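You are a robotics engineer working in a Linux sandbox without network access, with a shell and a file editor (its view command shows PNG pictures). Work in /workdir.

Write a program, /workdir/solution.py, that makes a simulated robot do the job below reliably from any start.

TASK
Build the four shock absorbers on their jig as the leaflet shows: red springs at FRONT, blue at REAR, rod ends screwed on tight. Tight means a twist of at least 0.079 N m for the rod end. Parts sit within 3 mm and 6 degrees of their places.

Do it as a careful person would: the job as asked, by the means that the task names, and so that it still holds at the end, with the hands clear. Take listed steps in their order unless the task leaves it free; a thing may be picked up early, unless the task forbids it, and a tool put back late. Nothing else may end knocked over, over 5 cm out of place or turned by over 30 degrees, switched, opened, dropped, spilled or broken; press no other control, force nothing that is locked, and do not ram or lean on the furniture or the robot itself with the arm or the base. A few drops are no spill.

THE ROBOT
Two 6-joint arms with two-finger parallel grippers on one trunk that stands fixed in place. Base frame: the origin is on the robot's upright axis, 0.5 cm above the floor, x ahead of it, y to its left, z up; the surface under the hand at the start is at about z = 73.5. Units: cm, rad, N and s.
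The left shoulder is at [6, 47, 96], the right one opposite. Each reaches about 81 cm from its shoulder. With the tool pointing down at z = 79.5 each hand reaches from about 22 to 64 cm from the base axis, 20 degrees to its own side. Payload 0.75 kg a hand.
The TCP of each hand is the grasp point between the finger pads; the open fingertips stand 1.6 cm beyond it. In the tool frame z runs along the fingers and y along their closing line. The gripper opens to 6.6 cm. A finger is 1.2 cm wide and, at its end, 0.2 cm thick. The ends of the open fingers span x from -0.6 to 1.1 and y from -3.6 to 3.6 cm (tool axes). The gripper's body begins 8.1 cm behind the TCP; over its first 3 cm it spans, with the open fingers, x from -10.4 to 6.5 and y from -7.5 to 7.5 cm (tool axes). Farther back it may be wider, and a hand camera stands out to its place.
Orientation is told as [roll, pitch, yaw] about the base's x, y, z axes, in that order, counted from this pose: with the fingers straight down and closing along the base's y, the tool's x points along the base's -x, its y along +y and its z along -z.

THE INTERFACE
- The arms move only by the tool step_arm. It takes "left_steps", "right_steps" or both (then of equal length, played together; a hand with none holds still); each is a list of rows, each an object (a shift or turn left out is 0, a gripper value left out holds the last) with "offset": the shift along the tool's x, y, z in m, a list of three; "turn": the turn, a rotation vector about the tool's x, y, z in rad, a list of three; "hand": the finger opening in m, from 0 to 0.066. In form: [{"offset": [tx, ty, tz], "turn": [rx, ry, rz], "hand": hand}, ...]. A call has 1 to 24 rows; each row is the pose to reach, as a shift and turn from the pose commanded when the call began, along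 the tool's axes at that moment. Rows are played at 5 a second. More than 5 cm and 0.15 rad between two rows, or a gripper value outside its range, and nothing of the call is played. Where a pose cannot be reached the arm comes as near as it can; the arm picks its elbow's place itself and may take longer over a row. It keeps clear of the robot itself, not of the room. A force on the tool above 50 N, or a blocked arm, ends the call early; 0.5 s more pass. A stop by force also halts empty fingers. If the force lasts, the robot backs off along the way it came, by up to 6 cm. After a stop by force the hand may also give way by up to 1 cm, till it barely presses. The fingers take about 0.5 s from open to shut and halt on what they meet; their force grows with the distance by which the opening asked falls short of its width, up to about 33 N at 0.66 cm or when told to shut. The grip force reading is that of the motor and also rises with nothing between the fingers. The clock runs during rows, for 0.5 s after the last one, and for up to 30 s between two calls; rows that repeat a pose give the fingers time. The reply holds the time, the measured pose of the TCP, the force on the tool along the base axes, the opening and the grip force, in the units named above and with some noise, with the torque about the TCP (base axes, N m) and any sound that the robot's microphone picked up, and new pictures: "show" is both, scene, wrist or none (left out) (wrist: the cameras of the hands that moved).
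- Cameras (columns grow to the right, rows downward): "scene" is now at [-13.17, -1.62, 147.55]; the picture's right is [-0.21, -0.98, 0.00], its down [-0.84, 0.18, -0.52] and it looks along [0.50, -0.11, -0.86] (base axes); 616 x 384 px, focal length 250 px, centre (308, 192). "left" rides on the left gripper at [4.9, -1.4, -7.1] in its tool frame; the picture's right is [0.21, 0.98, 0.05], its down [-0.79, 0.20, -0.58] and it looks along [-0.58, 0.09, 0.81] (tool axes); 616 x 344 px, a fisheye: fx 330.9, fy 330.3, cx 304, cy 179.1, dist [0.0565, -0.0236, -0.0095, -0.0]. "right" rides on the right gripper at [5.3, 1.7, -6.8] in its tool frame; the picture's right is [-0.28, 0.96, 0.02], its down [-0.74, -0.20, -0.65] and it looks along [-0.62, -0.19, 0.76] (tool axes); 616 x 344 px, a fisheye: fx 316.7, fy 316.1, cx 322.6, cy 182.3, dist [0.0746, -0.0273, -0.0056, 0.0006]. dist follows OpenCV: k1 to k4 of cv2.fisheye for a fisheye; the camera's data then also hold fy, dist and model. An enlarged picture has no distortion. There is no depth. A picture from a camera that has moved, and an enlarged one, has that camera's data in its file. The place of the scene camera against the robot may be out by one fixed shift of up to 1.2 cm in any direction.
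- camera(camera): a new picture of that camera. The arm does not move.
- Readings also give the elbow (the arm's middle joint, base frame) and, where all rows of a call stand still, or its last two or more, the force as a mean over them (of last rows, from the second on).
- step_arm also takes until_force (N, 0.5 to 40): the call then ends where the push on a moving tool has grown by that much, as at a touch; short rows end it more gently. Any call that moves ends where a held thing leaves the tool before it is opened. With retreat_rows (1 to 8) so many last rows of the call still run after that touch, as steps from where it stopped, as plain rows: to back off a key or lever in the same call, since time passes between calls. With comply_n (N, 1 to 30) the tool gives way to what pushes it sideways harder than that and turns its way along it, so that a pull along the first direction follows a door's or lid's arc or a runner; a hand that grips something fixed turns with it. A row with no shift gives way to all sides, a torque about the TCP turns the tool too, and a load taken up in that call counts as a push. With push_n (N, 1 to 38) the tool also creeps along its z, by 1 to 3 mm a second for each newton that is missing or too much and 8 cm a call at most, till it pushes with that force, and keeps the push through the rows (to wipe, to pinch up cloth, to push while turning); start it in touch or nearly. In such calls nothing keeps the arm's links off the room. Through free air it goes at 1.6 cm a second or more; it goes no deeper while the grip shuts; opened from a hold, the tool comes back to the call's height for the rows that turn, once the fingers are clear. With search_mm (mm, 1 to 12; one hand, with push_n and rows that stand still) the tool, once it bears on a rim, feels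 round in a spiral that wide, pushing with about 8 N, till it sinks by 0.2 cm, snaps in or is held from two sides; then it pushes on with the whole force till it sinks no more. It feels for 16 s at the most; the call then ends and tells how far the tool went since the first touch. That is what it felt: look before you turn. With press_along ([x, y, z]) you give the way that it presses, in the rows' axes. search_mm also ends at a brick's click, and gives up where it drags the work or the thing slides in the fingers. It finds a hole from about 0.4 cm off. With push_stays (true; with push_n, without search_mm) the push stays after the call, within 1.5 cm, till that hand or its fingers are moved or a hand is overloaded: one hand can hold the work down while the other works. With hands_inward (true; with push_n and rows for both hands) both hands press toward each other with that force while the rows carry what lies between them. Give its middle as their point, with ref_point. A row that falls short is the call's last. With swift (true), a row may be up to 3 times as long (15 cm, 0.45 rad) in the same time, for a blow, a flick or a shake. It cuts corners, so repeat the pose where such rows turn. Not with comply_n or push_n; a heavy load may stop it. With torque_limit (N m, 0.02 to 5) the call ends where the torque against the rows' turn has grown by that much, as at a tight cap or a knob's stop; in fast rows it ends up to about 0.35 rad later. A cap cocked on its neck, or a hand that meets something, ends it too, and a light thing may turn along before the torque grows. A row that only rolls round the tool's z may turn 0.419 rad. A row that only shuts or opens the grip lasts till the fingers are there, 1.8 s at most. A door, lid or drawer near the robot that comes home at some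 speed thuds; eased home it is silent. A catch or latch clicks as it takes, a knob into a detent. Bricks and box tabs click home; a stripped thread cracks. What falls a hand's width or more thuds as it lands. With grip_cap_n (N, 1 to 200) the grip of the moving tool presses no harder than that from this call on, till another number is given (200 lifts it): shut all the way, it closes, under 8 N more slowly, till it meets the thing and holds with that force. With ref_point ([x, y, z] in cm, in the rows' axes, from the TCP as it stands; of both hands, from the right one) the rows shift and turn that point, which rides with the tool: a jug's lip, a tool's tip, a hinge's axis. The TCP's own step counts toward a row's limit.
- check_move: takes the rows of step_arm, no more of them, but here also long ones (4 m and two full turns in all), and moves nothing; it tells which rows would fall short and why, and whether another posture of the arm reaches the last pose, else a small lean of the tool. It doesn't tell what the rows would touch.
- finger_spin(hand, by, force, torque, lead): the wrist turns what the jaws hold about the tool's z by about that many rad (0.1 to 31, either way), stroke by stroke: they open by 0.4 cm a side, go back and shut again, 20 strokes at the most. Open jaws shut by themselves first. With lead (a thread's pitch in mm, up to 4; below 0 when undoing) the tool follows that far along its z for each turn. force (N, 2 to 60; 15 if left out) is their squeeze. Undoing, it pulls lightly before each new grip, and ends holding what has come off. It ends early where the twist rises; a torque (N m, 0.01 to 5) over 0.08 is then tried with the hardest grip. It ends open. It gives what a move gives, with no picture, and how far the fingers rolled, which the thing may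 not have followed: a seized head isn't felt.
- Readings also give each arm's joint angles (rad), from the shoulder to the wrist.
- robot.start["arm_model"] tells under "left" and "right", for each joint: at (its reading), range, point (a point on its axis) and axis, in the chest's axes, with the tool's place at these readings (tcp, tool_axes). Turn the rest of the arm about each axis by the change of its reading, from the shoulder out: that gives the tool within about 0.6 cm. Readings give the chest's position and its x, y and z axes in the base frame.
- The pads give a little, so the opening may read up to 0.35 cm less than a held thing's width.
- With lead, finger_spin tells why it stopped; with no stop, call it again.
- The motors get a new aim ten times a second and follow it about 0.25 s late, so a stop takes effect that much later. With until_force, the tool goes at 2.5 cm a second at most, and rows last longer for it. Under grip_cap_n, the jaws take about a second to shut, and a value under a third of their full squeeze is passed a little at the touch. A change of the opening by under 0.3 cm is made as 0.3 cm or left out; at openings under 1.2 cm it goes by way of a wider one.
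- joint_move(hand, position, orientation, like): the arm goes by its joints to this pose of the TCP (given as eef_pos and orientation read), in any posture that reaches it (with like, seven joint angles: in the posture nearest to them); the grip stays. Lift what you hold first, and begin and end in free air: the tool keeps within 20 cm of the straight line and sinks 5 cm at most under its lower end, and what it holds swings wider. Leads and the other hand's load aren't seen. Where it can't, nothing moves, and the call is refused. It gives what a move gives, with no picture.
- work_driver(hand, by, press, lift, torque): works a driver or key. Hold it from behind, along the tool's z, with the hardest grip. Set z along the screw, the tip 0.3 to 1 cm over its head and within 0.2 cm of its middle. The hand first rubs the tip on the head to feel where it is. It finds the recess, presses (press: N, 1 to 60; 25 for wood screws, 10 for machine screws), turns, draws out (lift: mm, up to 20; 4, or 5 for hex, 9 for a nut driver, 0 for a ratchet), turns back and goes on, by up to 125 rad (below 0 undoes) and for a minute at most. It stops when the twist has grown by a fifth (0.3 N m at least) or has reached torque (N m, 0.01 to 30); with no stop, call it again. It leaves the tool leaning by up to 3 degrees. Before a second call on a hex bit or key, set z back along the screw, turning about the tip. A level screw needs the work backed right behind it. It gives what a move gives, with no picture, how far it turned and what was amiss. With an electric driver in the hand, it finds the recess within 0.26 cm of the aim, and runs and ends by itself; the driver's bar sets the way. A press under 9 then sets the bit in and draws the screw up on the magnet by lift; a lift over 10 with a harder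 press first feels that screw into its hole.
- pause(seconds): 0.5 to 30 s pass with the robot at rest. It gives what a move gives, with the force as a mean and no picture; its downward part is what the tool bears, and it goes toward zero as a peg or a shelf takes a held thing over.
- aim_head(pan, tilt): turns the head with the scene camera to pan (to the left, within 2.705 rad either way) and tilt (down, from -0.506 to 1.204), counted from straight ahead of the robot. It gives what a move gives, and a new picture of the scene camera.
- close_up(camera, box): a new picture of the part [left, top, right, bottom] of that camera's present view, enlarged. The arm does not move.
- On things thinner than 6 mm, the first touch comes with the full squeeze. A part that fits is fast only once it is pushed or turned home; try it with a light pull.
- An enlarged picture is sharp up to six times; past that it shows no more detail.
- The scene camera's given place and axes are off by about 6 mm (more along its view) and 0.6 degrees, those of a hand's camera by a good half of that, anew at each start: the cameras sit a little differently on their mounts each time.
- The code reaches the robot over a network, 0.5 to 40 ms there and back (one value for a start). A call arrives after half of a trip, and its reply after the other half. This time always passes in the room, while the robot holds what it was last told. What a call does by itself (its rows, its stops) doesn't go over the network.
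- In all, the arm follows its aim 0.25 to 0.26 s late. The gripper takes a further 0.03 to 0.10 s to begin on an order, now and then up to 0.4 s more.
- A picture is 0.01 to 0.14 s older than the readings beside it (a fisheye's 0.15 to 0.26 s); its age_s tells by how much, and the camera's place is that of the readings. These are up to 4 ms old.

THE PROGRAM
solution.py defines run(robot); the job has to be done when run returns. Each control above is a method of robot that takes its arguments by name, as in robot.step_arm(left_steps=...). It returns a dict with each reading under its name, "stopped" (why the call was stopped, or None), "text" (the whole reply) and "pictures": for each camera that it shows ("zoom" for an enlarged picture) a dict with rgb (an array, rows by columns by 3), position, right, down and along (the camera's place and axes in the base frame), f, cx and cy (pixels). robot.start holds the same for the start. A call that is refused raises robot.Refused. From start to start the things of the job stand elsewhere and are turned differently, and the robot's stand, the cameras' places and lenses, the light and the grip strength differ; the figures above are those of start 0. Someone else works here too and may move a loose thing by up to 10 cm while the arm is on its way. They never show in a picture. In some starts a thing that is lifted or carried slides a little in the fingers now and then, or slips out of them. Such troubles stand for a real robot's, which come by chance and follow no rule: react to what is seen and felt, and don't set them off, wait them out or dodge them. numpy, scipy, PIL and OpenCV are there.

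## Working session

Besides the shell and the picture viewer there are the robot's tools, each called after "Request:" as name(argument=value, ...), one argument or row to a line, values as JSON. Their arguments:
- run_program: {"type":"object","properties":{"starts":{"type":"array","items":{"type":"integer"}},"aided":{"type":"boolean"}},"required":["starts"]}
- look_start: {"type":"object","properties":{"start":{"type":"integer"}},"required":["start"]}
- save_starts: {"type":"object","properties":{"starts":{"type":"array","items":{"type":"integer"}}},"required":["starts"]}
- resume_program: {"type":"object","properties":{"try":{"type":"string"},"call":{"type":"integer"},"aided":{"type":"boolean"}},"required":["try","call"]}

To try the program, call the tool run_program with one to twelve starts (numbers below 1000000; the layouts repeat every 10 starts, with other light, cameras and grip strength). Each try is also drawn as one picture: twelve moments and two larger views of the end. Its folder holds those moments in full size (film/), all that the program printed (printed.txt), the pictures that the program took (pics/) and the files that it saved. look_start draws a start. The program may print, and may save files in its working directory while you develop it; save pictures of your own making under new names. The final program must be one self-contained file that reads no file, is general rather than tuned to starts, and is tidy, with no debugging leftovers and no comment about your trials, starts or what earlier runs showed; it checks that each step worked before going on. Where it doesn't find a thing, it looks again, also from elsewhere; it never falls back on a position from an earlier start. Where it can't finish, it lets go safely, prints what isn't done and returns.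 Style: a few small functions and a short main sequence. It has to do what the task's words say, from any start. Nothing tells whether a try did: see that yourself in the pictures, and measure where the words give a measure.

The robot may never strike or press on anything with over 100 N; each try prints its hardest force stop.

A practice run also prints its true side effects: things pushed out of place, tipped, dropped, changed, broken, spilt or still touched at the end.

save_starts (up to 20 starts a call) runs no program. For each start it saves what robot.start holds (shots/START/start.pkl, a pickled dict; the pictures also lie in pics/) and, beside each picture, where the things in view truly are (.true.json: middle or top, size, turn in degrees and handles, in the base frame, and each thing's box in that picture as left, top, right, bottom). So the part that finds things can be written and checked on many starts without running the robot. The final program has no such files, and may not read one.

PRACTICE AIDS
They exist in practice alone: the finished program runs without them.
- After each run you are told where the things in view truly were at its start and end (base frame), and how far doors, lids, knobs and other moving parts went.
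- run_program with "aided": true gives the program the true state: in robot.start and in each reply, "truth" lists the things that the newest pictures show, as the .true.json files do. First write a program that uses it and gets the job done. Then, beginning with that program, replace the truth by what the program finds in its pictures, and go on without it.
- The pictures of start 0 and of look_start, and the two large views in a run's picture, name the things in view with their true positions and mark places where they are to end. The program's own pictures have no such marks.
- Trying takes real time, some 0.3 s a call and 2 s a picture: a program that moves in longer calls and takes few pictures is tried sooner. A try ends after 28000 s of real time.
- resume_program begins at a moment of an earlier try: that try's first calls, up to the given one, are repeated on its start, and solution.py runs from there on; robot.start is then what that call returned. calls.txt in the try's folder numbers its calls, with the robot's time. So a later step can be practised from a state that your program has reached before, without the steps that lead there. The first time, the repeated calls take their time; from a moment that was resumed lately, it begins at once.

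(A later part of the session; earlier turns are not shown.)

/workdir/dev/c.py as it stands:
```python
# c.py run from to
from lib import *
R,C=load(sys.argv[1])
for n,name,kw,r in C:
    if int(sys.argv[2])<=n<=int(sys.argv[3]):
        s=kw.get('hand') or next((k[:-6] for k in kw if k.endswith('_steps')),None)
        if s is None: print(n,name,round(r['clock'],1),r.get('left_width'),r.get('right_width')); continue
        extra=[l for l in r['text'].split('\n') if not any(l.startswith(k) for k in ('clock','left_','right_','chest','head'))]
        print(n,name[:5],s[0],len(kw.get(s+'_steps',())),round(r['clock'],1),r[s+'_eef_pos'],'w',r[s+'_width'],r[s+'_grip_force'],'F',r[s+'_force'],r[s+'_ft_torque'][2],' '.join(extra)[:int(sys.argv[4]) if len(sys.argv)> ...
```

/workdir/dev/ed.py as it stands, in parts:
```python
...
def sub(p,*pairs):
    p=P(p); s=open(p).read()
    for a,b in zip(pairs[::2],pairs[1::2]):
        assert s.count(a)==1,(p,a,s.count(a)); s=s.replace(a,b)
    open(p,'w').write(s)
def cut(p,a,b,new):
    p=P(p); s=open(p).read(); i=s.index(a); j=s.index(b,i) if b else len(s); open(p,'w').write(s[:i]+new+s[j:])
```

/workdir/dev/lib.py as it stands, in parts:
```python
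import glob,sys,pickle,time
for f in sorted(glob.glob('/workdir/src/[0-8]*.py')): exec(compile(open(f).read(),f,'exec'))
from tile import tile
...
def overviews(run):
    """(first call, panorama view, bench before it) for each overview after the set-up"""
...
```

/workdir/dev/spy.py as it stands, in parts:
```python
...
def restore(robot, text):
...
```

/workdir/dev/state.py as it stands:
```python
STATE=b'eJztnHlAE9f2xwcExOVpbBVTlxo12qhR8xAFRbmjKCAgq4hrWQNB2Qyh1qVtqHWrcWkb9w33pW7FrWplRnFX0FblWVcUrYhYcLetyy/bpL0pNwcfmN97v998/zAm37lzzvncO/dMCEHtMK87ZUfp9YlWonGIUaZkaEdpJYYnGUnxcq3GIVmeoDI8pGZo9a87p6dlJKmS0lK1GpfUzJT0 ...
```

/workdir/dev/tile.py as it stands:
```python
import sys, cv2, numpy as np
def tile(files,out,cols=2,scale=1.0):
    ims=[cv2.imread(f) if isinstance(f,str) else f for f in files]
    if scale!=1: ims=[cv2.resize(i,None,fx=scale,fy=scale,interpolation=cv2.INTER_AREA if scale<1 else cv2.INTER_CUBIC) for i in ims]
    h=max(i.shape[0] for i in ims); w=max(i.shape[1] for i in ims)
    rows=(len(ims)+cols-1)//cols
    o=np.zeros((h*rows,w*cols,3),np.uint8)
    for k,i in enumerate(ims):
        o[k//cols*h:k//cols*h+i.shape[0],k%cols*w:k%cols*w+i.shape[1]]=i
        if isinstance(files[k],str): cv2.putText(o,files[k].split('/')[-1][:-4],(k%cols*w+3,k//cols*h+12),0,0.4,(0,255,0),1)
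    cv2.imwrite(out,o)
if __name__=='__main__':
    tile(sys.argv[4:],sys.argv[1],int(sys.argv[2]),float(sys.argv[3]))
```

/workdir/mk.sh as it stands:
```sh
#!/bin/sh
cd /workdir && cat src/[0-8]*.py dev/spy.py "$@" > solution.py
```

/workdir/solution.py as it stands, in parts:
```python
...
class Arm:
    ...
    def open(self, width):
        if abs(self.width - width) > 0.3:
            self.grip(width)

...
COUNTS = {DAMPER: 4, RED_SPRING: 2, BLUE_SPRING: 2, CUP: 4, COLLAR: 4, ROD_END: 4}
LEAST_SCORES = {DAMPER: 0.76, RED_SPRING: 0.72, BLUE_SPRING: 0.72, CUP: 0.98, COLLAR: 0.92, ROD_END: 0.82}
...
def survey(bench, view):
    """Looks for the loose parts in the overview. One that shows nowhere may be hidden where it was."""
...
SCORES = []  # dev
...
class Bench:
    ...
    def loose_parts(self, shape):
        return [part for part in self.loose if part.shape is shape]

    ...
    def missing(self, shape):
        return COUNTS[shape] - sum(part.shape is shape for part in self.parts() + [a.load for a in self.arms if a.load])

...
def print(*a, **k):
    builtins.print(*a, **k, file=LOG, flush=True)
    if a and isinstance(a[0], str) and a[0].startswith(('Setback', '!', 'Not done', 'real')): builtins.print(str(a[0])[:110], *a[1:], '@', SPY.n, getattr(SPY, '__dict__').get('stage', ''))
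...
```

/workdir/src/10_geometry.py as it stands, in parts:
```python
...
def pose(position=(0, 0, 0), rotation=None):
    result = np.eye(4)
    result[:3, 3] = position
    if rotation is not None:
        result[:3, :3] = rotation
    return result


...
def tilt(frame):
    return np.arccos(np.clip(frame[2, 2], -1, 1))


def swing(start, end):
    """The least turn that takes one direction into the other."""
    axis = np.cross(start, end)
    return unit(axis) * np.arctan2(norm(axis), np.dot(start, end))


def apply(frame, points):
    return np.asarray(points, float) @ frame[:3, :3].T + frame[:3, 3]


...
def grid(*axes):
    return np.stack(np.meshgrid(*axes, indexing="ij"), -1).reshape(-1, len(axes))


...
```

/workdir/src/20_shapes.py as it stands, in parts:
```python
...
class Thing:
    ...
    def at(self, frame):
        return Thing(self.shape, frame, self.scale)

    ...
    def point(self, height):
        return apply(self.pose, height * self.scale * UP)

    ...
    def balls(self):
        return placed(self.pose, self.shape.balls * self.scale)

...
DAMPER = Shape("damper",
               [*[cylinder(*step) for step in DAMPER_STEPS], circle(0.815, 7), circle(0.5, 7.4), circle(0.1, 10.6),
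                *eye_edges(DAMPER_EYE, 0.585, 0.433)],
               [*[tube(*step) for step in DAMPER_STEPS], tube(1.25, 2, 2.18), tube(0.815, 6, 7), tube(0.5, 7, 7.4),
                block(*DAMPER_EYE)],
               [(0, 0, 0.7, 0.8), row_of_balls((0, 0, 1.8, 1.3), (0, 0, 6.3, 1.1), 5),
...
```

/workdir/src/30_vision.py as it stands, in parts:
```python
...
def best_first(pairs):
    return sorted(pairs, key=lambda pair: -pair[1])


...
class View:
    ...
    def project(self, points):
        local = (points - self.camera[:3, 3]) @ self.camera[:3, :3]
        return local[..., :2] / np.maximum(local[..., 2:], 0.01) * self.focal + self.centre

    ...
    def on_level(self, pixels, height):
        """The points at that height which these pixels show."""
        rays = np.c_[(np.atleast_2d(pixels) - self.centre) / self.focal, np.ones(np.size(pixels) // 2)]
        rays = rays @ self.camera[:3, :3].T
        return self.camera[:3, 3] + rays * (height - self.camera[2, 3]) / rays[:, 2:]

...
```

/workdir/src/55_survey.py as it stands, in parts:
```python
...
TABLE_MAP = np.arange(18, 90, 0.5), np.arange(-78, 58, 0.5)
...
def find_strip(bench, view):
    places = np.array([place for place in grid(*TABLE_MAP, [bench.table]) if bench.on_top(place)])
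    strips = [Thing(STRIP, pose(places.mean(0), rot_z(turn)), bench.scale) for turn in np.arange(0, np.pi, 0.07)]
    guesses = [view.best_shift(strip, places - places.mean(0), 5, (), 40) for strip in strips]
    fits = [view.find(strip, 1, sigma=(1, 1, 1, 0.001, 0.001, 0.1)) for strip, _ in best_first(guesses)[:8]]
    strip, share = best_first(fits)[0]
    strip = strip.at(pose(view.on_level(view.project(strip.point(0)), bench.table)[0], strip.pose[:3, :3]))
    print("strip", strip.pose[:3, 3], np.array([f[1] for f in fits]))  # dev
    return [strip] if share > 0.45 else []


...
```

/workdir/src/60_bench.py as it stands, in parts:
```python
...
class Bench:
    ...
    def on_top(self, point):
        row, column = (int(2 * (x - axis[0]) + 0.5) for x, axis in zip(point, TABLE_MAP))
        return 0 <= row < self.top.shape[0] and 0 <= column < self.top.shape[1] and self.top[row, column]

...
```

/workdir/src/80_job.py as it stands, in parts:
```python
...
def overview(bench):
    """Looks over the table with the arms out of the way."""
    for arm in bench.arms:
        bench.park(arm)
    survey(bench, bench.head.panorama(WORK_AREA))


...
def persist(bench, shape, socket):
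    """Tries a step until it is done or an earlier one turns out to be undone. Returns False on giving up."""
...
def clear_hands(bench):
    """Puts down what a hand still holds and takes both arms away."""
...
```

```bash
cd /workdir; cat > tidy.py <<'EOF'
import glob,re,ast
text=''
for f in sorted(glob.glob('/workdir/src/[0-8]*.py')):
    text+=''.join(l for l in open(f) if not l.rstrip().endswith('# dev')).rstrip('\n')+'\n\n\n'
text=re.sub(r'\n{4,}','\n\n\n',text).rstrip('\n')+'\n'
tree=ast.parse(text)
import builtins
defined=set(dir(builtins))
for n in ast.walk(tree):
    if isinstance(n,(ast.FunctionDef,ast.ClassDef)): defined.add(n.name)
    elif isinstance(n,ast.Name) and isinstance(n.ctx,ast.Store): defined.add(n.id)
    elif isinstance(n,ast.arg): defined.add(n.arg)
    elif isinstance(n,ast.alias): defined.add((n.asname or n.name).split('.')[0])
    elif isinstance(n,ast.ExceptHandler) and n.name: defined.add(n.name)
used={n.id for n in ast.walk(tree) if isinstance(n,ast.Name) and isinstance(n.ctx,ast.Load)}
attrs={n.attr for n in ast.walk(tree) if isinstance(n,ast.Attribute)}
print('undefined',used-defined,'unused',defined-set(dir(builtins))-used-attrs)
print('long',[(i+1,len(l)) for i,l in enumerate(text.split('\n')) if len(l)>120], 'lines',text.count('\n'))
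open('/workdir/solution.py','w').write(text)
EOF
mv tidy.py dev/tidy.py; python3 dev/tidy.py
cd dev; cat > t15.py <<'EOF'
from lib import *
for run in sys.argv[1:]:
    try:
      for c,name,mk,b in overviews(run):
        v=mk(); SCORES.clear(); t0=time.time(); survey(b,v)
        S=dict(SCORES)
        print(run,c,name,{s.name:b.missing(s) for s in COUNTS if b.missing(s)},{s.name[:6]:round(float(min(S.get(p,9) for p in b.loose_parts(s))-LEAST_SCORES[s]),2) for s in COUNTS if b.loose_parts(s)},round(time.time()-t0),flush=True)
        break
    except Exception as e: print(run,repr(e))
EOF
export OMP_NUM_THREADS=1 OPENBLAS_NUM_THREADS=1
(timeout 400 python3 t15.py 052_start62 052_start63 052_start64 052_start65 052_start66 > o1.txt &  timeout 400 python3 t15.py 051_start57 052_start68 052_start69 052_start70 052_start71 > o2.txt; wait); cat o1.txt o2.txt
```

```text
undefined set() unused {'__init__', '_', 'run', 'swing'}
long [(251, 121), (820, 121), (821, 125), (924, 122), (1333, 129), (1487, 124), (1581, 125), (1720, 122), (1745, 135), (1749, 121), (1900, 123), (1975, 123)] lines 2149
strip [ 39.839 -39.474  74.427] [0.627 0.481 0.451 0.491 0.331 0.306 0.285 0.354]
052_start62 62 damper 1 try 0 {} {'damper': 0.13, 'red sp': 0.33, 'blue s': 0.27, 'cup': 0.27, 'collar': 0.16, 'rod en': 0.17} 5
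strip [47.959  0.061 74.427] [0.506 0.496 0.476 0.434 0.282 0.535 0.453 0.316]
052_start63 63 damper 1 try 0 {} {'damper': 0.17, 'red sp': 0.28, 'blue s': 0.29, 'cup': 0.27, 'collar': 0.27, 'rod en': 0.36} 5
strip [ 41.227 -30.54   74.839] [0.68  0.686 0.588 0.342 0.482 0.361 0.433 0.35 ]
052_start64 63 damper 1 try 0 {} {'damper': 0.23, 'red sp': 0.27, 'blue s': 0.22, 'cup': 0.25, 'collar': 0.24, 'rod en': 0.18} 7
strip [ 47.18  -33.989  73.775] [0.634 0.65  0.641 0.518 0.549 0.533 0.49  0.496]
052_start65 62 damper 1 try 0 {} {'damper': 0.11, 'red sp': 0.32, 'blue s': 0.23, 'cup': 0.32, 'collar': 0.22, 'rod en': 0.33} 7
strip [ 52.029 -17.005  73.726] [0.646 0.635 0.482 0.531 0.547 0.479 0.324 0.63 ]
052_start66 62 damper 1 try 0 {'damper': 1} {'damper': 0.1, 'red sp': 0.22, 'blue s': 0.29, 'cup': 0.27, 'collar': 0.29, 'rod en': 0.3} 16
strip [ 46.296 -48.264  73.696] [0.591 0.588 0.49  0.413 0.454 0.38  0.354 0.415]
051_start57 56 damper 1 try 0 {} {'damper': 0.1, 'red sp': 0.24, 'blue s': 0.26, 'cup': 0.28, 'collar': 0.17, 'rod en': 0.3} 7
strip [ 48.942 -36.962  74.787] [0.549 0.601 0.551 0.445 0.383 0.314 0.291 0.315]
052_start68 63 damper 1 try 0 {} {'damper': 0.13, 'red sp': 0.28, 'blue s': 0.29, 'cup': 0.31, 'collar': 0.23, 'rod en': 0.34} 6
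strip [ 42.907 -33.526  73.531] [0.554 0.529 0.568 0.448 0.372 0.306 0.314 0.394]
052_start69 68 damper 1 try 0 {} {'damper': 0.22, 'red sp': 0.28, 'blue s': 0.29, 'cup': 0.35, 'collar': 0.21, 'rod en': 0.41} 8
strip [ 32.37  -29.847  73.66 ] [0.616 0.421 0.463 0.422 0.356 0.266 0.31  0.285]
052_start70 69 damper 1 try 0 {} {'damper': 0.16, 'red sp': 0.33, 'blue s': 0.32, 'cup': 0.36, 'collar': 0.26, 'rod en': 0.36} 9
strip [ 41.897 -26.566  75.074] [0.526 0.494 0.449 0.421 0.287 0.495 0.308 0.245]
052_start71 68 damper 1 try 0 {} {'damper': 0.21, 'red sp': 0.33, 'blue s': 0.26, 'cup': 0.17, 'collar': 0.27, 'rod en': 0.32} 7
```

```bash
cd /workdir/dev; grep -n -B14 -A22 "cannot reach" ../runs/052_start66/log.txt | cut -c1-220 | head -70; grep -n -B8 -A22 "cannot reach" ../runs/052_start68/log.txt | cut -c1-220 | head -50
```

```text
53-  down 0 [0.08 0.   0.04]
54-seat damper 0 [ 0.   -0.02  0.03] 0.55 0.55 310
55--- damper 3 try 0 call 310 t 430
56-fetch damper 2.29
57-take left damper [135.  43.] 5.6 [53.3  31.87 79.24] off [ 0.14  0.05 -0.06] miss [-0.04 -0.02 -0.08] 1.74 q2 1.77 319
58-  eye 65.0 0.74 330
59-  plan left 3 inf 1.03
60-  hand over 2.0
61-take right damper [255.  60.] 2.9 [33.76 -3.16 88.96] off [-0.03 -0.03  0.13] miss [ 0.04 -0.08 -0.07] 2.23 q2 1.36 347
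62-  plan right 3 0.12 1.03
63--- ready damper 3 call 350 t 500
64-  watch [ 0.8  0.  16. ]
65-  load moved [-0.05 -0.06 -0.14] 6.0 0.62 359
66-  eye 1.0 0.81 360
67:Setback: the right arm cannot reach that far
68-Traceback (most recent call last):
69-  File "solution.py", line 2132, in persist
70-    put_on(bench, shape, socket, attempt, search_anew)
71-    ~~~~~~^^^^^^^^^^^^^^^^^^^^^^^^^^^^^^^^^^^^^^^^^^^^
72-  File "solution.py", line 2103, in put_on
73-    fit(bench, arm, socket, *plan)
74-    ~~~^^^^^^^^^^^^^^^^^^^^^^^^^^^
75-  File "solution.py", line 1799, in fit
76-    mouth = bring(bench, arm, socket, seat)
77-  File "solution.py", line 1732, in bring
78-    arm.slide(carrying(arm, raised(tip, 1.5)))
79-    ~~~~~~~~~^^^^^^^^^^^^^^^^^^^^^^^^^^^^^^^^^
80-  File "solution.py", line 642, in slide
81-    self.follow([moved(start, share * shift, share * turn) for share in shares], free)
82-    ~~~~~~~~~~~^^^^^^^^^^^^^^^^^^^^^^^^^^^^^^^^^^^^^^^^^^^^^^^^^^^^^^^^^^^^^^^^^^^^^^^
83-  File "solution.py", line 624, in follow
84:    raise Setback(f"the {self.side} arm cannot reach that far")
85:<run_path>.Setback: the right arm cannot reach that far
86-
87--- damper 3 try 1 call 360 t 515
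88-  plan right 3 inf 1.03
89-  hand over 2.08
90-take left damper [60. 52.] 5.6 [34.07 -1.93 91.45] off [ 0.1   0.02 -0.27] miss [0.08 0.01 0.06] 1.74 q2 1.51 376
91-  plan left 3 0.65 1.03
92--- ready damper 3 call 379 t 542
93-  eye -0.0 0.91 389
94-    r [-0.03 -0.25  1.63] 0.88 0.48 [-0.  0.]    l [ 0.01 -0.18  1.64] 0.72 0.0 [-0.  0.]  => [ 0.01 -0.17  1.61] err [ 0.08  0.09 -0.05] 392
95-    r [ 0.   -0.04  0.31] 0.85 0.48 [-0. -0.]    l [ 0.04 -0.03  0.34] 0.7 0.0 [-0. -0.]  => [ 0.03 -0.    0.29] err [ 0.05  0.18 -0.11] 397
96-  peck [ 0.02  0.01 -0.82]
97-    r [-0.03  0.   -0.86] 0.59 0.46 [-0. -0.]    l [-0.09  0.04 -0.81] 0.71 0.84 [-0. -0.]  => [-0.02  0.02 -0.86] err [ 0.1   0.14 -0.03] 400
98-  down 0 [0.02 0.01 0.  ]
99-seat damper 3 [-0.01  0.   -0.05] 0.61 0.61 404
100--- collar 1 try 0 call 404 t 574
101-fetch collar 1.56
102-take right collar [120.  43.] 0.45 [ 61.35 -36.73  73.98] off [ 0.03  0.   -0.17] miss [0.04 0.19 0.05] 2.54 q2 0.96 431
103-  plan right 1 1.32 1.33
104--- ready collar 1 call 433 t 601
105-    l [-0.04  0.15  1.1 ] 0.72 0.7 [0. 0.]    r [ 0.12 -0.09  1.1 ] 0.87 0.58 [0. 0.]  => [ 0.11 -0.09  1.1 ] err [-0.09 -0.08  0.11] 444
106-    l [0.01 0.28 0.61] 0.69 0.71 [-0. -0.]    r [ 0.07 -0.05  0.61] 0.8 0.72 [-0. -0.]  => [0.18 0.   0.56] err [-0.14 -0.08  0.14] 450
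107-    l [-0.21  0.27  0.28] 0.72 0.67 [-0. -0.]    r [-0.15 -0.05  0.28] 0.84 0.71 [-0. -0.]  => [-0.05  0.    0.23] err [-0.11 -0.11  0.13] 453
25-take left damper [105.  43.] 5.6 [43.05 20.45 80.28] off [ 0.13 -0.08 -0.14] miss [ 0.02 -0.02 -0.01] 1.74 q2 1.86 170
26-  eye 64.0 0.66 182
27-  plan left 2 inf 1.03
28-  hand over 1.82
29-take right damper [210.  60.] 2.9 [33.81 -3.25 89.72] off [ 0.05 -0.01 -0.07] miss [ 0.04  0.05 -0.04] 1.75 q2 1.41 198
30-  plan right 2 0.12 1.03
31--- ready damper 2 call 201 t 287
32-  eye -31.0 0.83 208
33:Setback: the right arm cannot reach that far
34-Traceback (most recent call last):
35-  File "solution.py", line 2132, in persist
36-    put_on(bench, shape, socket, attempt, search_anew)
37-    ~~~~~~^^^^^^^^^^^^^^^^^^^^^^^^^^^^^^^^^^^^^^^^^^^^
38-  File "solution.py", line 2103, in put_on
39-    fit(bench, arm, socket, *plan)
40-    ~~~^^^^^^^^^^^^^^^^^^^^^^^^^^^
41-  File "solution.py", line 1799, in fit
42-    mouth = bring(bench, arm, socket, seat)
43-  File "solution.py", line 1732, in bring
44-    arm.slide(carrying(arm, raised(tip, 1.5)))
45-    ~~~~~~~~~^^^^^^^^^^^^^^^^^^^^^^^^^^^^^^^^^
46-  File "solution.py", line 642, in slide
47-    self.follow([moved(start, share * shift, share * turn) for share in shares], free)
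48-    ~~~~~~~~~~~^^^^^^^^^^^^^^^^^^^^^^^^^^^^^^^^^^^^^^^^^^^^^^^^^^^^^^^^^^^^^^^^^^^^^^^
49-  File "solution.py", line 624, in follow
50:    raise Setback(f"the {self.side} arm cannot reach that far")
51:<run_path>.Setback: the right arm cannot reach that far
52-
53--- damper 2 try 1 call 208 t 298
54-  plan right 2 0.35 1.03
55--- ready damper 2 call 210 t 302
56-  watch [ 2.2  0.  24. ]
57-  eye 0.0 0.85 223
58-    l [0.29 0.17 1.53] 0.71 0.65 [-0. -0.]    r [-0.03  0.17  1.62] 0.77 0.68 [-0. -0.]  => [-0.    0.15  1.62] err [ 0.08 -0.14  0.07] 226
59-    l [0.24 0.   0.29] 0.61 0.63 [-0. -0.]    r [0.05 0.04 0.32] 0.78 0.67 [-0. -0.]  => [ 0.09 -0.    0.33] err [ 0.05 -0.12  0.06] 229
60-  peck [ 0.19  0.12 -0.12]
61-  wiggle [ 0.18  0.06 -0.18]
62-    l [ 0.6   0.12 -0.32] 0.55 0.64 [-0. -0.]    r [ 0.07  0.12 -0.16] 0.47 0.67 [-0. -0.]  => [ 0.11  0.09 -0.17] err [ 0.09 -0.13  0.07] 233
63-    l [ 0.11 -0.05  0.25] 0.6 0.63 [0. 1.]    r [-0.07 -0.04  0.32] 0.75 0.68 [1. 1.]  => [-0.05 -0.06  0.3 ] err [ 0.07 -0.15  0.1 ] 237
64-  peck [-0.01  0.03 -0.76]
65-    l [-0.41  0.02 -0.6 ] 0.38 0.65 [-0. -0.]    r [-0.04  0.05 -0.74] 0.62 0.65 [-0. -0.]  => [-0.03  0.04 -0.74] err [ 0.09 -0.17  0.08] 240
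66-  down 0 [0.04 0.05 0.02]
67-seat damper 2 [-0.    0.04  0.  ] 0.55 0.55 244
68--- damper 0 try 0 call 244 t 348
69-fetch damper 1.1
70-take left damper [210.  26.] 5.6 [50.84 16.91 80.37] off [ 0.12 -0.06 -0.04] miss [0.03 0.09 0.05] 1.73 q2 1.14 256
71-  load moved [ 0.12  0.18 -0.1 ] 2.0 0.71 258
72-  eye -5.0 0.48 265
73-  plan left 0 0.12 1.03
```

```bash
cd /workdir/dev; grep -n -B14 -A30 "Setback: the cup does not" ../runs/052_start68/log.txt | grep -v '^[0-9]*-  *\(File\|\^\|~\)' | cut -c1-200 | head -60; grep -n -B6 -A18 "^Setback" ../runs/052_start70/log.txt | cut -c1-200 | head -50
```

```text
231-    r [ 0.11  0.19 -0.89] 0.6 0.72 [-0.  0.]    l [ 0.01  0.02 -0.84] 0.8 0.68 [-0.  0.]  => [ 0.    0.03 -0.86] err [ 0.1  -0.03  0.09] 850
232-  down 0 [ 0.15 -0.03  0.07]
233-seat cup 0 [-0.02  0.01  0.01] 0.83 0.83 854
234--- cup 3 try 0 call 854 t 1103
235-fetch cup 0.06
236-take right cup [180.  26.] 0.55 [30.08  4.2  75.22] off [ 0.04  0.04 -0.12] miss [ 0.01 -0.02 -0.02] 2.54 q2 0.80 865
237-  plan right 3 0.0 1.03
238--- ready cup 3 call 867 t 1121
239-    l [-0.03 -0.25  1.29] 0.63 0.67 [-0.  0.]    r [-0.04 -0.06  1.31] 0.76 0.66 [-0.  0.]  => [-0.06 -0.07  1.31] err [0.09 0.01 0.06] 876
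240-    l [-0.04 -0.04  0.34] 0.67 0.65 [0. 0.]    r [-0.05 -0.02  0.38] 0.78 0.66 [0. 0.]  => [-0.04 -0.02  0.35] err [0.09 0.01 0.09] 879
241-  peck [-0.06  0.   -0.97]
242-    l [-0.07  0.18 -0.94] 0.62 0.64 [0. 0.]    r [-0.03  0.02 -0.98] 0.75 0.61 [0. 0.]  => [-0.04  0.03 -0.96] err [ 0.07 -0.01  0.08] 882
243-  down 0 [0.08 0.04 0.03]
244-seat cup 3 [-0.05 -0.01 -0.35] 0.74 0.74 886
245:Setback: the cup does not show in its seat
246-Traceback (most recent call last):
248-    put_on(bench, shape, socket, attempt, search_anew)
251-    fit(bench, arm, socket, *plan)
254-    check_seat(bench, arm if steadied or shape is ROD_END else other, socket, THREAD_LENGTH * (shape is ROD_END))
257-    raise Setback(f"the {seat.shape.name} does not show in its seat")
258:<run_path>.Setback: the cup does not show in its seat
259-
260--- cup 3 try 1 call 886 t 1141
261-seat cup 3 [-0.01  0.01  0.  ] 0.76 0.76 893
262--- rod end 1 try 0 call 893 t 1150
263-examine [ 47.52 -40.3   76.21] [ 0.16 -0.04 -0.03] [98. 97.  1.] 1.22 911
264-examine [ 48.44 -30.19  76.73] [ 0.13 -0.07 -0.02] [0. 1. 2.] 1.38 914
265-examine [ 49.99 -34.14  76.21] [ 0.24 -0.03 -0.11] [98. 98.  1.] 1.38 917
266-examine [ 46.65 -43.58  76.73] [ 0.21 -0.06 -0.07] [0. 1. 6.] 1.18 920
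267-fetch rod end 0.12
268-take right rod end [ 0. 26.] 1.85 [ 48.58 -30.26  76.69] off [ 0.   -0.01 -0.02] miss [-0.03 -0.09  0.04] 0.55 q2 1.00 929
269-  load moved [0.05 0.01 0.08] 2.0 0.78 931
270-  plan right 1 0.33 1.07
271--- ready rod end 1 call 931 t 1196
272-    l [-0.15  0.08  1.04] 0.79 0.89 [-1.  2.]    r [-0.12  0.07  1.05] 0.61 0.75 [-1.  2.]  => [-0.11  0.08  1.04] err [ 0.03 -0.06  0.12] 942
273-    l [0.01 0.1  0.48] 0.83 0.9 [-0. -0.]    r [0.02 0.11 0.46] 0.62 0.71 [-0. -0.]  => [0.02 0.1  0.48] err [ 0.06 -0.06  0.09] 947
274-  peck [-0.   -0.02 -0.44]
275-    l [-0.05  0.   -0.46] 0.79 0.87 [-0. -0.]    r [ 0.01  0.   -0.47] 0.65 0.69 [-0. -0.]  => [ 0.01 -0.   -0.47] err [ 0.06 -0.09  0.12] 950
276-seat rod end 1 [ 0.   -0.01  0.32] 0.71 0.71 958
277--- screw 1 call 958 t 1229
278-(1.25 1.25 0.16) (0.58 0.59 0.14) (1.26 1.25 0.16) (0.59 0.58 0.11) (1.26 1.25 0.15) (0.58 0.58 0.13) (1.26 1.25 0.15) (0.58 0.59 0.15) (1.26 1.25 0.15) (0.58 0.59 0.15) (1.26 1.25 0.14) (0.59 0.5
279-seat rod end 1 [-0.    0.03 -0.02] 0.72 0.64 1056
280--- rod end 2 try 0 call 1056 t 1414
281-fetch rod end 0.15
282-take right rod end [ 0. 17.] 1.85 [ 46.83 -43.62  76.68] off [-0.03  0.02  0.02] miss [-0.03 -0.02  0.02] 0.55 q2 1.90 1064
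283-  plan right 2 0.03 1.03
284--- ready rod end 2 call 1066 t 1427
285-    l [0.02 0.06 1.13] 0.61 0.86 [0. 0.]    r [-0.18 -0.01  1.23] 0.74 0.71 [0. 0.]  => [-0.16  0.08  1.16] err [ 0.06 -0.12  0.14] 1076
286-    l [ 0.1  -0.02  0.34] 0.87 0.87 [-0.  2.]    r [ 0.   -0.    0.36] 0.6 0.77 [-0.  2.]  => [ 0.   -0.01  0.35] err [ 0.08 -0.05  0.09] 1080
287-  peck [ 0.02 -0.06 -0.46]
288-    l [ 0.01  0.02 -0.47] 0.83 0.85 [-0. -0.]    r [ 0.05  0.01 -0.48] 0.68 0.7 [-0. -0.]  => [ 0.05  0.01 -0.47] err [ 0.06 -0.12  0.1 ] 1083
19-  eye 2.0 0.71 145
20-  plan left 2 inf 1.03
21-  hand over 2.17
22-take right damper [75. 69.] 2.9 [34.45 -3.16 88.95] off [ 0.03  0.13 -0.11] miss [-0.01 -0.01  0.1 ] 1.81 q2 1.26 161
23-  plan right 2 0.79 1.03
24--- ready damper 2 call 164 t 245
25:Setback: the left camera gets no view
26-Traceback (most recent call last):
27-  File "solution.py", line 2132, in persist
28-    put_on(bench, shape, socket, attempt, search_anew)
29-    ~~~~~~^^^^^^^^^^^^^^^^^^^^^^^^^^^^^^^^^^^^^^^^^^^^
30-  File "solution.py", line 2103, in put_on
31-    fit(bench, arm, socket, *plan)
32-    ~~~^^^^^^^^^^^^^^^^^^^^^^^^^^^
33-  File "solution.py", line 1799, in fit
34-    mouth = bring(bench, arm, socket, seat)
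35-  File "solution.py", line 1726, in bring
36-    bench.watch(other, mouth, (heading(side), 0.3 if shape is DAMPER else 0.15, 22), postures + [arm.posture])
37-    ~~~~~~~~~~~^^^^^^^^^^^^^^^^^^^^^^^^^^^^^^^^^^^^^^^^^^^^^^^^^^^^^^^^^^^^^^^^^^^^^^^^^^^^^^^^^^^^^^^^^^^^^^^
38-  File "solution.py", line 1125, in watch
39-    raise Setback(f"the {arm.side} camera gets no view")
40-<run_path>.Setback: the left camera gets no view
41-
42--- damper 2 try 1 call 169 t 256
43-  plan right 2 0.79 1.03
44--- ready damper 2 call 171 t 258
45:Setback: the left camera gets no view
46-Traceback (most recent call last):
47-  File "solution.py", line 2132, in persist
48-    put_on(bench, shape, socket, attempt, search_anew)
49-    ~~~~~~^^^^^^^^^^^^^^^^^^^^^^^^^^^^^^^^^^^^^^^^^^^^
50-  File "solution.py", line 2103, in put_on
51-    fit(bench, arm, socket, *plan)
52-    ~~~^^^^^^^^^^^^^^^^^^^^^^^^^^^
53-  File "solution.py", line 1799, in fit
54-    mouth = bring(bench, arm, socket, seat)
55-  File "solution.py", line 1726, in bring
56-    bench.watch(other, mouth, (heading(side), 0.3 if shape is DAMPER else 0.15, 22), postures + [arm.posture])
57-    ~~~~~~~~~~~^^^^^^^^^^^^^^^^^^^^^^^^^^^^^^^^^^^^^^^^^^^^^^^^^^^^^^^^^^^^^^^^^^^^^^^^^^^^^^^^^^^^^^^^^^^^^^^
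58-  File "solution.py", line 1125, in watch
59-    raise Setback(f"the {arm.side} camera gets no view")
60-<run_path>.Setback: the left camera gets no view
61-
62--- damper 2 try 2 call 172 t 260
63-  plan right 2 0.79 1.03
```

```bash
cd /workdir/dev; cat res.py; cat m6.py; cat m10.py; grep -n "^--\|Setback" ../runs/053_start12/log.txt | head -20; cat ed.py
```

```text
# usage: res.py runprefix markname -> dev/state.py
import sys,pickle,glob,zlib,base64
d=sorted(glob.glob('/workdir/runs/'+sys.argv[1]+'*/log.pkl'))[-1]; R,C=pickle.load(open(d,'rb'))
m=[r for r in R if r['tag']=='mark' and r['name']==sys.argv[2]][int(sys.argv[3]) if len(sys.argv)>3 else 0]; s=pickle.loads(m['state'])
for l in [s['lens']]+[a['lens'] for a in s['arms']]: l['rgb']=None
open('/workdir/dev/state.py','w').write('STATE=%r\n'%base64.b64encode(zlib.compress(pickle.dumps(s))))
print('try',d.split('/')[-2],'call',s['n'])
LIMIT=900; IDLE=100
def main(robot):
    b = restore(robot, STATE); arm = next(a for a in b.arms if a.load); other = b.other(arm)
    _, seat, slide = plan_fit(b, arm, 1)
    mouth = bring(b, arm, 1, seat)
    home = carrying(arm, raised(mouth, (SEAT_HEIGHTS[COLLAR] - MOUTH_HEIGHTS[COLLAR]) * b.scale))
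    arm.load = None; b.stacks[1].append(seat); rng = np.random.default_rng(1); out = []
    for k in range(40):
        side = np.r_[rng.normal(0, .12, 2), 0] * (k > 0)
        arm.slide(moved(raised(home, .4), side), .5, free=False)
        at = (arm.tool - home)[:3, 3]
        arm.grip(opening(seat)); jump = (arm.tool - home)[:3, 3] - at
        snd = [l for l in arm.reply['text'].split('\n') if 'sound' in l or 'thud' in l or 'click' in l]
        v = other.look(b.stacks[1][0].middle, 6); d, share = v.find(b.stacks[1][0], 1, [arm.fingers, seat])
        print(k, at, jump, round(share, 2), snd); out.append(round(share, 1))
        if share < .4: break
        arm.settle(raised(home, -.05), .1, 2); arm.grip(0); arm.slide(raised(home, 1.5), .5, free=False)
    print('!', k, at, jump, snd)
LIMIT=1000; IDLE=200
STEPS = [(DAMPER, 2), (DAMPER, 3), (COLLAR, 3), (COLLAR, 2)]
rng = np.random.default_rng(1)
def state_at(cam, point):
    cam.look(point, 9)
    return [(t['name'][:4], t['centre'], t.get('tilt'), t['yaw']) for t in SPY.truth if norm((t['centre'] - point)[:2]) < 2]
def bring_forward(bench): pass
def steady(bench, arm, socket, tool, tip, _steady=steady):
    if _steady(bench, arm, socket, tool, tip): print('! pinched', socket); return True
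    other, damper = bench.other(arm), bench.stacks[socket][0]; seat = bench.stacks[socket][1]
    low = raised(tool, tip - backed(tool, PALM)[2, 3] - 0.2); play = lambda: round(backed(arm.tool, PALM)[2, 3] - tip, 2)
    print('! cover', socket, play(), arm.reply[arm.side + '_force'], arm.width); p0 = play()
    for k in range(28):
        if k:
            arm.settle(raised(low, p0 + .25), .1, 1); arm.grip(0, grip_cap_n=3); arm.slide(raised(low, p0 + 1.2), 1, free=False)
            arm.slide(moved(low, np.r_[rng.normal(0, .07, 2), 0]), .25, free=False)
        a = play(), arm.width; arm.grip(opening(seat)); near = state_at(other, damper.point(8))
        print(k, a, play(), near, SPY.n)
        if not any(t[0] == 'damp' for t in near): print('! gone', socket, k); break
        if k == 0:
            out = []
            for d in (.8, .4, 0, -.3, -.6, -.9):
                arm.slide(raised(low, d), .25, free=False); out.append((round(d - .2, 1), float(play()), arm.reply[arm.side + '_force'][2]))
            print('!', out); state_at(other, damper.point(10))
    else: print('! fine', socket)
    return False
def main(robot):
    job(robot); print('! done')
2:-- damper 2 try 0 call 61 t 88
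8:-- ready damper 2 call 90 t 119
16:-- damper 3 try 0 call 110 t 143
21:-- ready damper 3 call 128 t 168
29:Setback: the damper does not show in its seat
41:    raise Setback(f"the {seat.shape.name} does not show in its seat")
42:<run_path>.Setback: the damper does not show in its seat
44:-- damper 3 try 1 call 149 t 194
51:-- ready damper 3 call 194 t 263
60:-- collar 3 try 0 call 217 t 294
64:-- ready collar 3 call 230 t 311
71:Setback: the right arm was stopped: stopped in row 10 (right hand): the held thing left the tool; the commanded pose is now the measured one
98:    raise Setback(f"the {self.side} arm was stopped: {self.reply['stopped']}")
99:<run_path>.Setback: the right arm was stopped: stopped in row 10 (right hand): the held thing left the tool; the commanded pose is now the measured one
101:-- collar 3 try 1 call 254 t 340
103:-- collar 2 try 0 call 267 t 356
107:-- ready collar 2 call 279 t 374
import glob
def P(p): return p if '/' in p else glob.glob('/workdir/src/%s*.py'%p)[0]
def sub(p,*pairs):
    p=P(p); s=open(p).read()
    for a,b in zip(pairs[::2],pairs[1::2]):
        assert s.count(a)==1,(p,a,s.count(a)); s=s.replace(a,b)
    open(p,'w').write(s)
def cut(p,a,b,new):
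    p=P(p); s=open(p).read(); i=s.index(a); j=s.index(b,i) if b else len(s); open(p,'w').write(s[:i]+new+s[j:])
```

```bash
cd /workdir/dev; sed -n 16,29p ../runs/053_start12/log.txt | cut -c1-200; python3 c.py 053_start12 143 149 400; python3 res.py 053_start12 "damper 3 try 1"
python3 - <<'EOF'
from ed import *
sub('55','''    strip, share = best_first(fits)[0]
    strip = strip.at(pose(view.on_level(view.project(strip.point(0)), bench.table)[0], strip.pose[:3, :3]))
''','''    strip, share = best_first(fits)[0]
    strip = strip.at(pose(view.on_level(view.project(strip.point(0)), bench.table)[0], strip.pose[:3, :3]))
''','''    places = np.array([place for place in grid(*TABLE_MAP, [bench.table]) if bench.on_top(place)])
''','''    places = np.array([place for place in grid(*TABLE_MAP, [bench.table]) if bench.on_top(place)])
    places = places[cdist(places, bench.jig.balls[:, :3]).min(1) > 3]
''')
cut('10','def swing(','def apply(','')
EOF
export OMP_NUM_THREADS=1 OPENBLAS_NUM_THREADS=1; timeout 200 python3 t15.py 052_start63 052_start66
```

```text
-- damper 3 try 0 call 110 t 143
fetch damper 0.45
take right damper [247.  29.] 2.9 [33.34 15.5  79.96] off [ 0.19 -0.12 -0.07] miss [-0.06  0.1  -0.01] 1.76 q2 0.49 120
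  eye 61.0 0.78 128
  plan right 3 0.12 1.03
-- ready damper 3 call 128 t 168
  eye -2.0 0.85 134
    l [-0.32 -0.05  1.41] 0.79 0.67 [-0.  0.]    r [-0.17 -0.11  1.35] 0.43 0.32 [-0.  0.]  => [-0.27 -0.07  1.39] err [ 0.16 -0.13  0.13] 137
    l [-0.07 -0.06  0.45] 0.81 0.63 [0. 0.]    r [ 0.08 -0.12  0.39] 0.47 0.3 [0. 0.]  => [-0.06 -0.06  0.45] err [ 0.18 -0.11  0.08] 142
  peck [-0.1   0.02 -0.95]
    l [-0.22  0.05 -0.94] 0.54 0.62 [ 1. -0.]    r [ 0.02 -0.03 -1.03] 0.61 0.27 [ 1. -0.]  => [-0.18  0.03 -0.95] err [ 0.27 -0.13  0.08] 145
  down 0.0 [-0.15  0.06  0.08]
seat damper 3 [-0.1  -0.29 -0.73] 0.15 0.15 149
Setback: the damper does not show in its seat
143 step_ r 8 188.1 [48.42, -18.55, 79.55] w 1.76 33.3 F [-9.2, -3.6, 3.8] 0.05 right joints allow a turn about the tool's z of: [4.712, -1.222]
146 step_ r 4 191.6 [48.43, -18.52, 79.44] w 1.76 33.1 F [-16.7, -9.5, 9.8] 0.05 right joints allow a turn about the tool's z of: [4.712, -1.222]
147 step_ r 2 192.7 [48.42, -18.5, 79.06] w 3.16 0.1 F [-12.0, -5.6, 3.9] 0.15 right joints allow a turn about the tool's z of: [4.712, -1.222]
148 step_ r 6 194.5 [48.7, -20.48, 82.81] w 3.16 0.1 F [11.9, 4.8, -5.5] -0.21 right joints allow a turn about the tool's z of: [4.712, -1.222]
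try 053_start12 call 149
strip [ 28.759 -23.203  74.427] [0.506 0.496 0.476 0.434 0.336 0.469 0.411 0.304]
052_start63 63 damper 1 try 0 {} {'damper': 0.17, 'red sp': 0.28, 'blue s': 0.29, 'cup': 0.27, 'collar': 0.27, 'rod en': 0.36} 6
strip [ 52.029 -17.005  73.726] [0.646 0.635 0.547 0.63  0.326 0.403 0.509 0.289]
052_start66 62 damper 1 try 0 {'damper': 1} {'damper': 0.1, 'red sp': 0.22, 'blue s': 0.29, 'cup': 0.27, 'collar': 0.29, 'rod en': 0.3} 16
```

```bash
cd /workdir; grep -h "^strip" runs/*start*3/log.txt | tail -5; grep -n "strip\|fetch damper\|^-- damper" runs/052_start66/log.txt | head; cat > dev/m6.py <<'EOF'
LIMIT=900; IDLE=200
def main(robot):
    b = restore(robot, STATE); b.disturbed.add(3); b.stacks[3].clear()
    overview(b); print('!', [(p.middle, np.degrees(tilt(p.pose)).round(), round(dict(SCORES).get(p, 0), 2)) for p in b.loose_parts(DAMPER)])
    for k in (3, 1, 0): print('!', k, persist(b, DAMPER, k))
    clear_hands(b)
EOF
./mk.sh dev/state.py dev/m6.py
```

```text
strip [ 28.99 -23.37  74.24] [0.55 0.57 0.43 0.42 0.53 0.26 0.36 0.54]
strip [ 28.88 -23.22  74.38] [0.56 0.56 0.53 0.45 0.48 0.44 0.43 0.31]
strip [ 28.79 -23.26  74.37] [0.52 0.59 0.59 0.43 0.42 0.43 0.29 0.33]
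strip [47.96  0.06 74.43] [0.51 0.5  0.48 0.43 0.28 0.53 0.45 0.32]
strip [ 28.83 -23.26  74.43] [0.56 0.56 0.47 0.55 0.4  0.43 0.36 0.39]
2:-- damper 1 try 0 call 61 t 88
3:strip [ 52.03 -17.01  73.73] [0.65 0.64 0.48 0.53 0.55 0.48 0.32 0.63]
14:fetch damper 1.25
26:-- damper 2 try 0 call 181 t 249
27:fetch damper 2.1
42:-- damper 0 try 0 call 254 t 365
43:fetch damper 0.53
55:-- damper 3 try 0 call 310 t 430
56:fetch damper 2.29
87:-- damper 3 try 1 call 360 t 515
```

Request:
resume_program(
  try="053_start12",
  call=149,
  aided=true,
)

```text
start 12: the program crashed; ended at 1210 s after 539 calls; force stops 0; side effects: none; picture: runs/054_start12/film.png
truly, at the start (base frame, cm): damper middle [34.8, 21.8, 80.0], turned -41.0 degrees; preload collar middle [55.4, -16.7, 74.7], turned -168.0 degrees; red coil spring middle [46.7, 13.3, 77.1], turned -40.0 degrees; yellow spring cup middle [38.0, -18.3, 74.9], turned 67.0 degrees; damper middle [40.5, 19.9, 80.0], turned 45.0 degrees; preload collar middle [30.2, -30.5, 74.7], turned -161.0 degrees; red coil spring middle [56.4, -4.1, 77.1], turned 115.0 degrees; yellow spring cup middle [56.6, -21.5, 74.9], turned -149.0 degrees; damper middle [32.9, 16.1, 80.0], turned -117.0 degrees; preload collar middle [52.1, -43.7, 74.7], turned -114.0 degrees; blue coil spring middle [60.9, 24.9, 77.1], turned 83.0 degrees; yellow spring cup middle [67.2, -27.7, 74.9], turned 107.0 degrees; damper middle [38.6, 14.2, 80.0], turned 31.0 degrees; preload collar middle [58.4, -49.0, 74.7], turned 88.0 degrees; blue coil spring middle [53.0, 16.7, 77.1], turned -101.0 degrees; yellow spring cup middle [67.0, -35.5, 74.9], turned 114.0 degrees
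truly, at the end (base frame, cm): damper middle [48.0, -18.4, 80.1], turned -92.0 degrees; preload collar middle [55.4, -16.7, 74.7], turned -168.0 degrees; red coil spring middle [46.7, 13.3, 77.1], turned -40.0 degrees; yellow spring cup middle [38.0, -18.3, 74.9], turned 67.0 degrees; damper middle [48.6, -5.2, 80.1], turned 88.0 degrees; preload collar middle [30.2, -30.5, 74.7], turned -161.0 degrees; red coil spring middle [56.4, -4.1, 77.1], turned 115.0 degrees; yellow spring cup middle [56.6, -21.5, 74.9], turned -149.0 degrees; damper middle [66.9, -32.1, 75.3], turned 18.0 degrees; preload collar middle [52.1, -43.7, 74.7], turned -114.0 degrees; blue coil spring middle [60.9, 24.9, 77.1], turned 83.0 degrees; yellow spring cup middle [67.2, -27.7, 74.9], turned 107.0 degrees; damper middle [48.3, -11.8, 80.1], turned 88.0 degrees; preload collar middle [58.4, -49.0, 74.7], turned 88.0 degrees; blue coil spring middle [53.0, 16.7, 77.1], turned -101.0 degrees; yellow spring cup middle [70.8, -34.3, 74.9], turned 126.0 degrees
! [(array([40.83, 19.4 , 80.03]), np.float64(0.0), 0), (array([35.11, 21.36, 80.03]), np.float64(0.0), 0)] @ 163 
! 3 True @ 243 ready damper 3
! 1 True @ 296 ready damper 1
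Setback: no damper can be picked up @ 383 damper 0 try 0
Setback: no damper can be picked up @ 469 damper 0 try 1
Setback: no damper can be picked up @ 555 damper 0 try 2
Setback: no damper can be picked up @ 641 damper 0 try 3
```

```bash
cd /workdir/dev; grep "around" ../runs/054_start12/log.txt | head -20 | cut -c1-200; tail -3 ../runs/054_start12/printed.txt; ls ../runs/054_start12; grep "around" ../runs/052_start66/log.txt | cut -c1-200
```

```text
around [57.62 -9.15 75.6 ] [(array([45.93,  1.07, 76.03]), np.float64(0.54))] 315
around [60.    0.   74.43] [(array([45.93,  1.07, 76.03]), np.float64(0.54)), (array([47.56,  3.35, 76.04]), np.float64(0.33))] 318
around [ 60.   -20.    74.43] [(array([45.93,  1.07, 76.03]), np.float64(0.54)), (array([47.56,  3.35, 76.04]), np.float64(0.33))] 321
around [60.   20.   74.43] [(array([45.93,  1.07, 76.03]), np.float64(0.54)), (array([47.56,  3.35, 76.04]), np.float64(0.33))] 326
around [ 60.   -45.    74.43] [(array([45.93,  1.07, 76.03]), np.float64(0.54)), (array([ 72.27, -35.42,  75.48]), np.float64(0.34))] 330
around [60.   38.   74.43] [(array([45.93,  1.07, 76.03]), np.float64(0.54)), (array([ 72.27, -35.42,  75.48]), np.float64(0.34))] 334
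around [43.    0.   74.43] [(array([45.93,  1.07, 76.03]), np.float64(0.54)), (array([31.78, 16.52, 75.48]), np.float64(0.46))] 338
around [ 43.   -20.    74.43] [(array([ 39.78, -34.18,  76.4 ]), np.float64(0.56)), (array([45.93,  1.07, 76.03]), np.float64(0.54))] 341
around [43.   20.   74.43] [(array([ 39.78, -34.18,  76.4 ]), np.float64(0.56)), (array([45.93,  1.07, 76.03]), np.float64(0.54))] 345
around [ 43.   -45.    74.43] [(array([ 67.  , -33.9 ,  75.48]), np.float64(0.57)), (array([ 39.78, -34.18,  76.4 ]), np.float64(0.56))] 349
around [43.   38.   74.43] [(array([ 67.  , -33.9 ,  75.48]), np.float64(0.57)), (array([ 39.78, -34.18,  76.4 ]), np.float64(0.56))] 353
around [26.    0.   74.43] [(array([ 67.  , -33.9 ,  75.48]), np.float64(0.57)), (array([ 39.78, -34.18,  76.4 ]), np.float64(0.56))] 357
around [ 26.   -20.    74.43] [(array([ 67.  , -33.9 ,  75.48]), np.float64(0.57)), (array([35.69, 12.66, 75.48]), np.float64(0.56))] 360
around [26.   20.   74.43] [(array([44.96,  1.99, 76.03]), np.float64(0.63)), (array([ 67.  , -33.9 ,  75.48]), np.float64(0.57))] 364
around [ 26.   -45.    74.43] [(array([44.96,  1.99, 76.03]), np.float64(0.63)), (array([ 67.  , -33.9 ,  75.48]), np.float64(0.57))] 368
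around [26.   38.   74.43] [(array([44.96,  1.99, 76.03]), np.float64(0.63)), (array([ 67.  , -33.9 ,  75.48]), np.float64(0.57))] 372
around [57.62 -9.15 75.6 ] [(array([45.86, -0.52, 76.03]), np.float64(0.52))] 402
around [60.    0.   74.43] [(array([45.86, -0.52, 76.03]), np.float64(0.52)), (array([50.03, -0.38, 76.03]), np.float64(0.21))] 405
around [ 60.   -20.    74.43] [(array([ 66.94, -32.75,  75.48]), np.float64(0.58)), (array([45.86, -0.52, 76.03]), np.float64(0.52))] 408
around [60.   20.   74.43] [(array([ 66.94, -32.75,  75.48]), np.float64(0.58)), (array([45.86, -0.52, 76.03]), np.float64(0.52))] 412
Setback: no damper can be picked up @ 469 damper 0 try 1
Setback: no damper can be picked up @ 555 damper 0 try 2
Setback: no damper can be picked up @ 641 damper 0 try 3
calls.txt
film
film.png
log.txt
pics
printed.txt
solution.py
```

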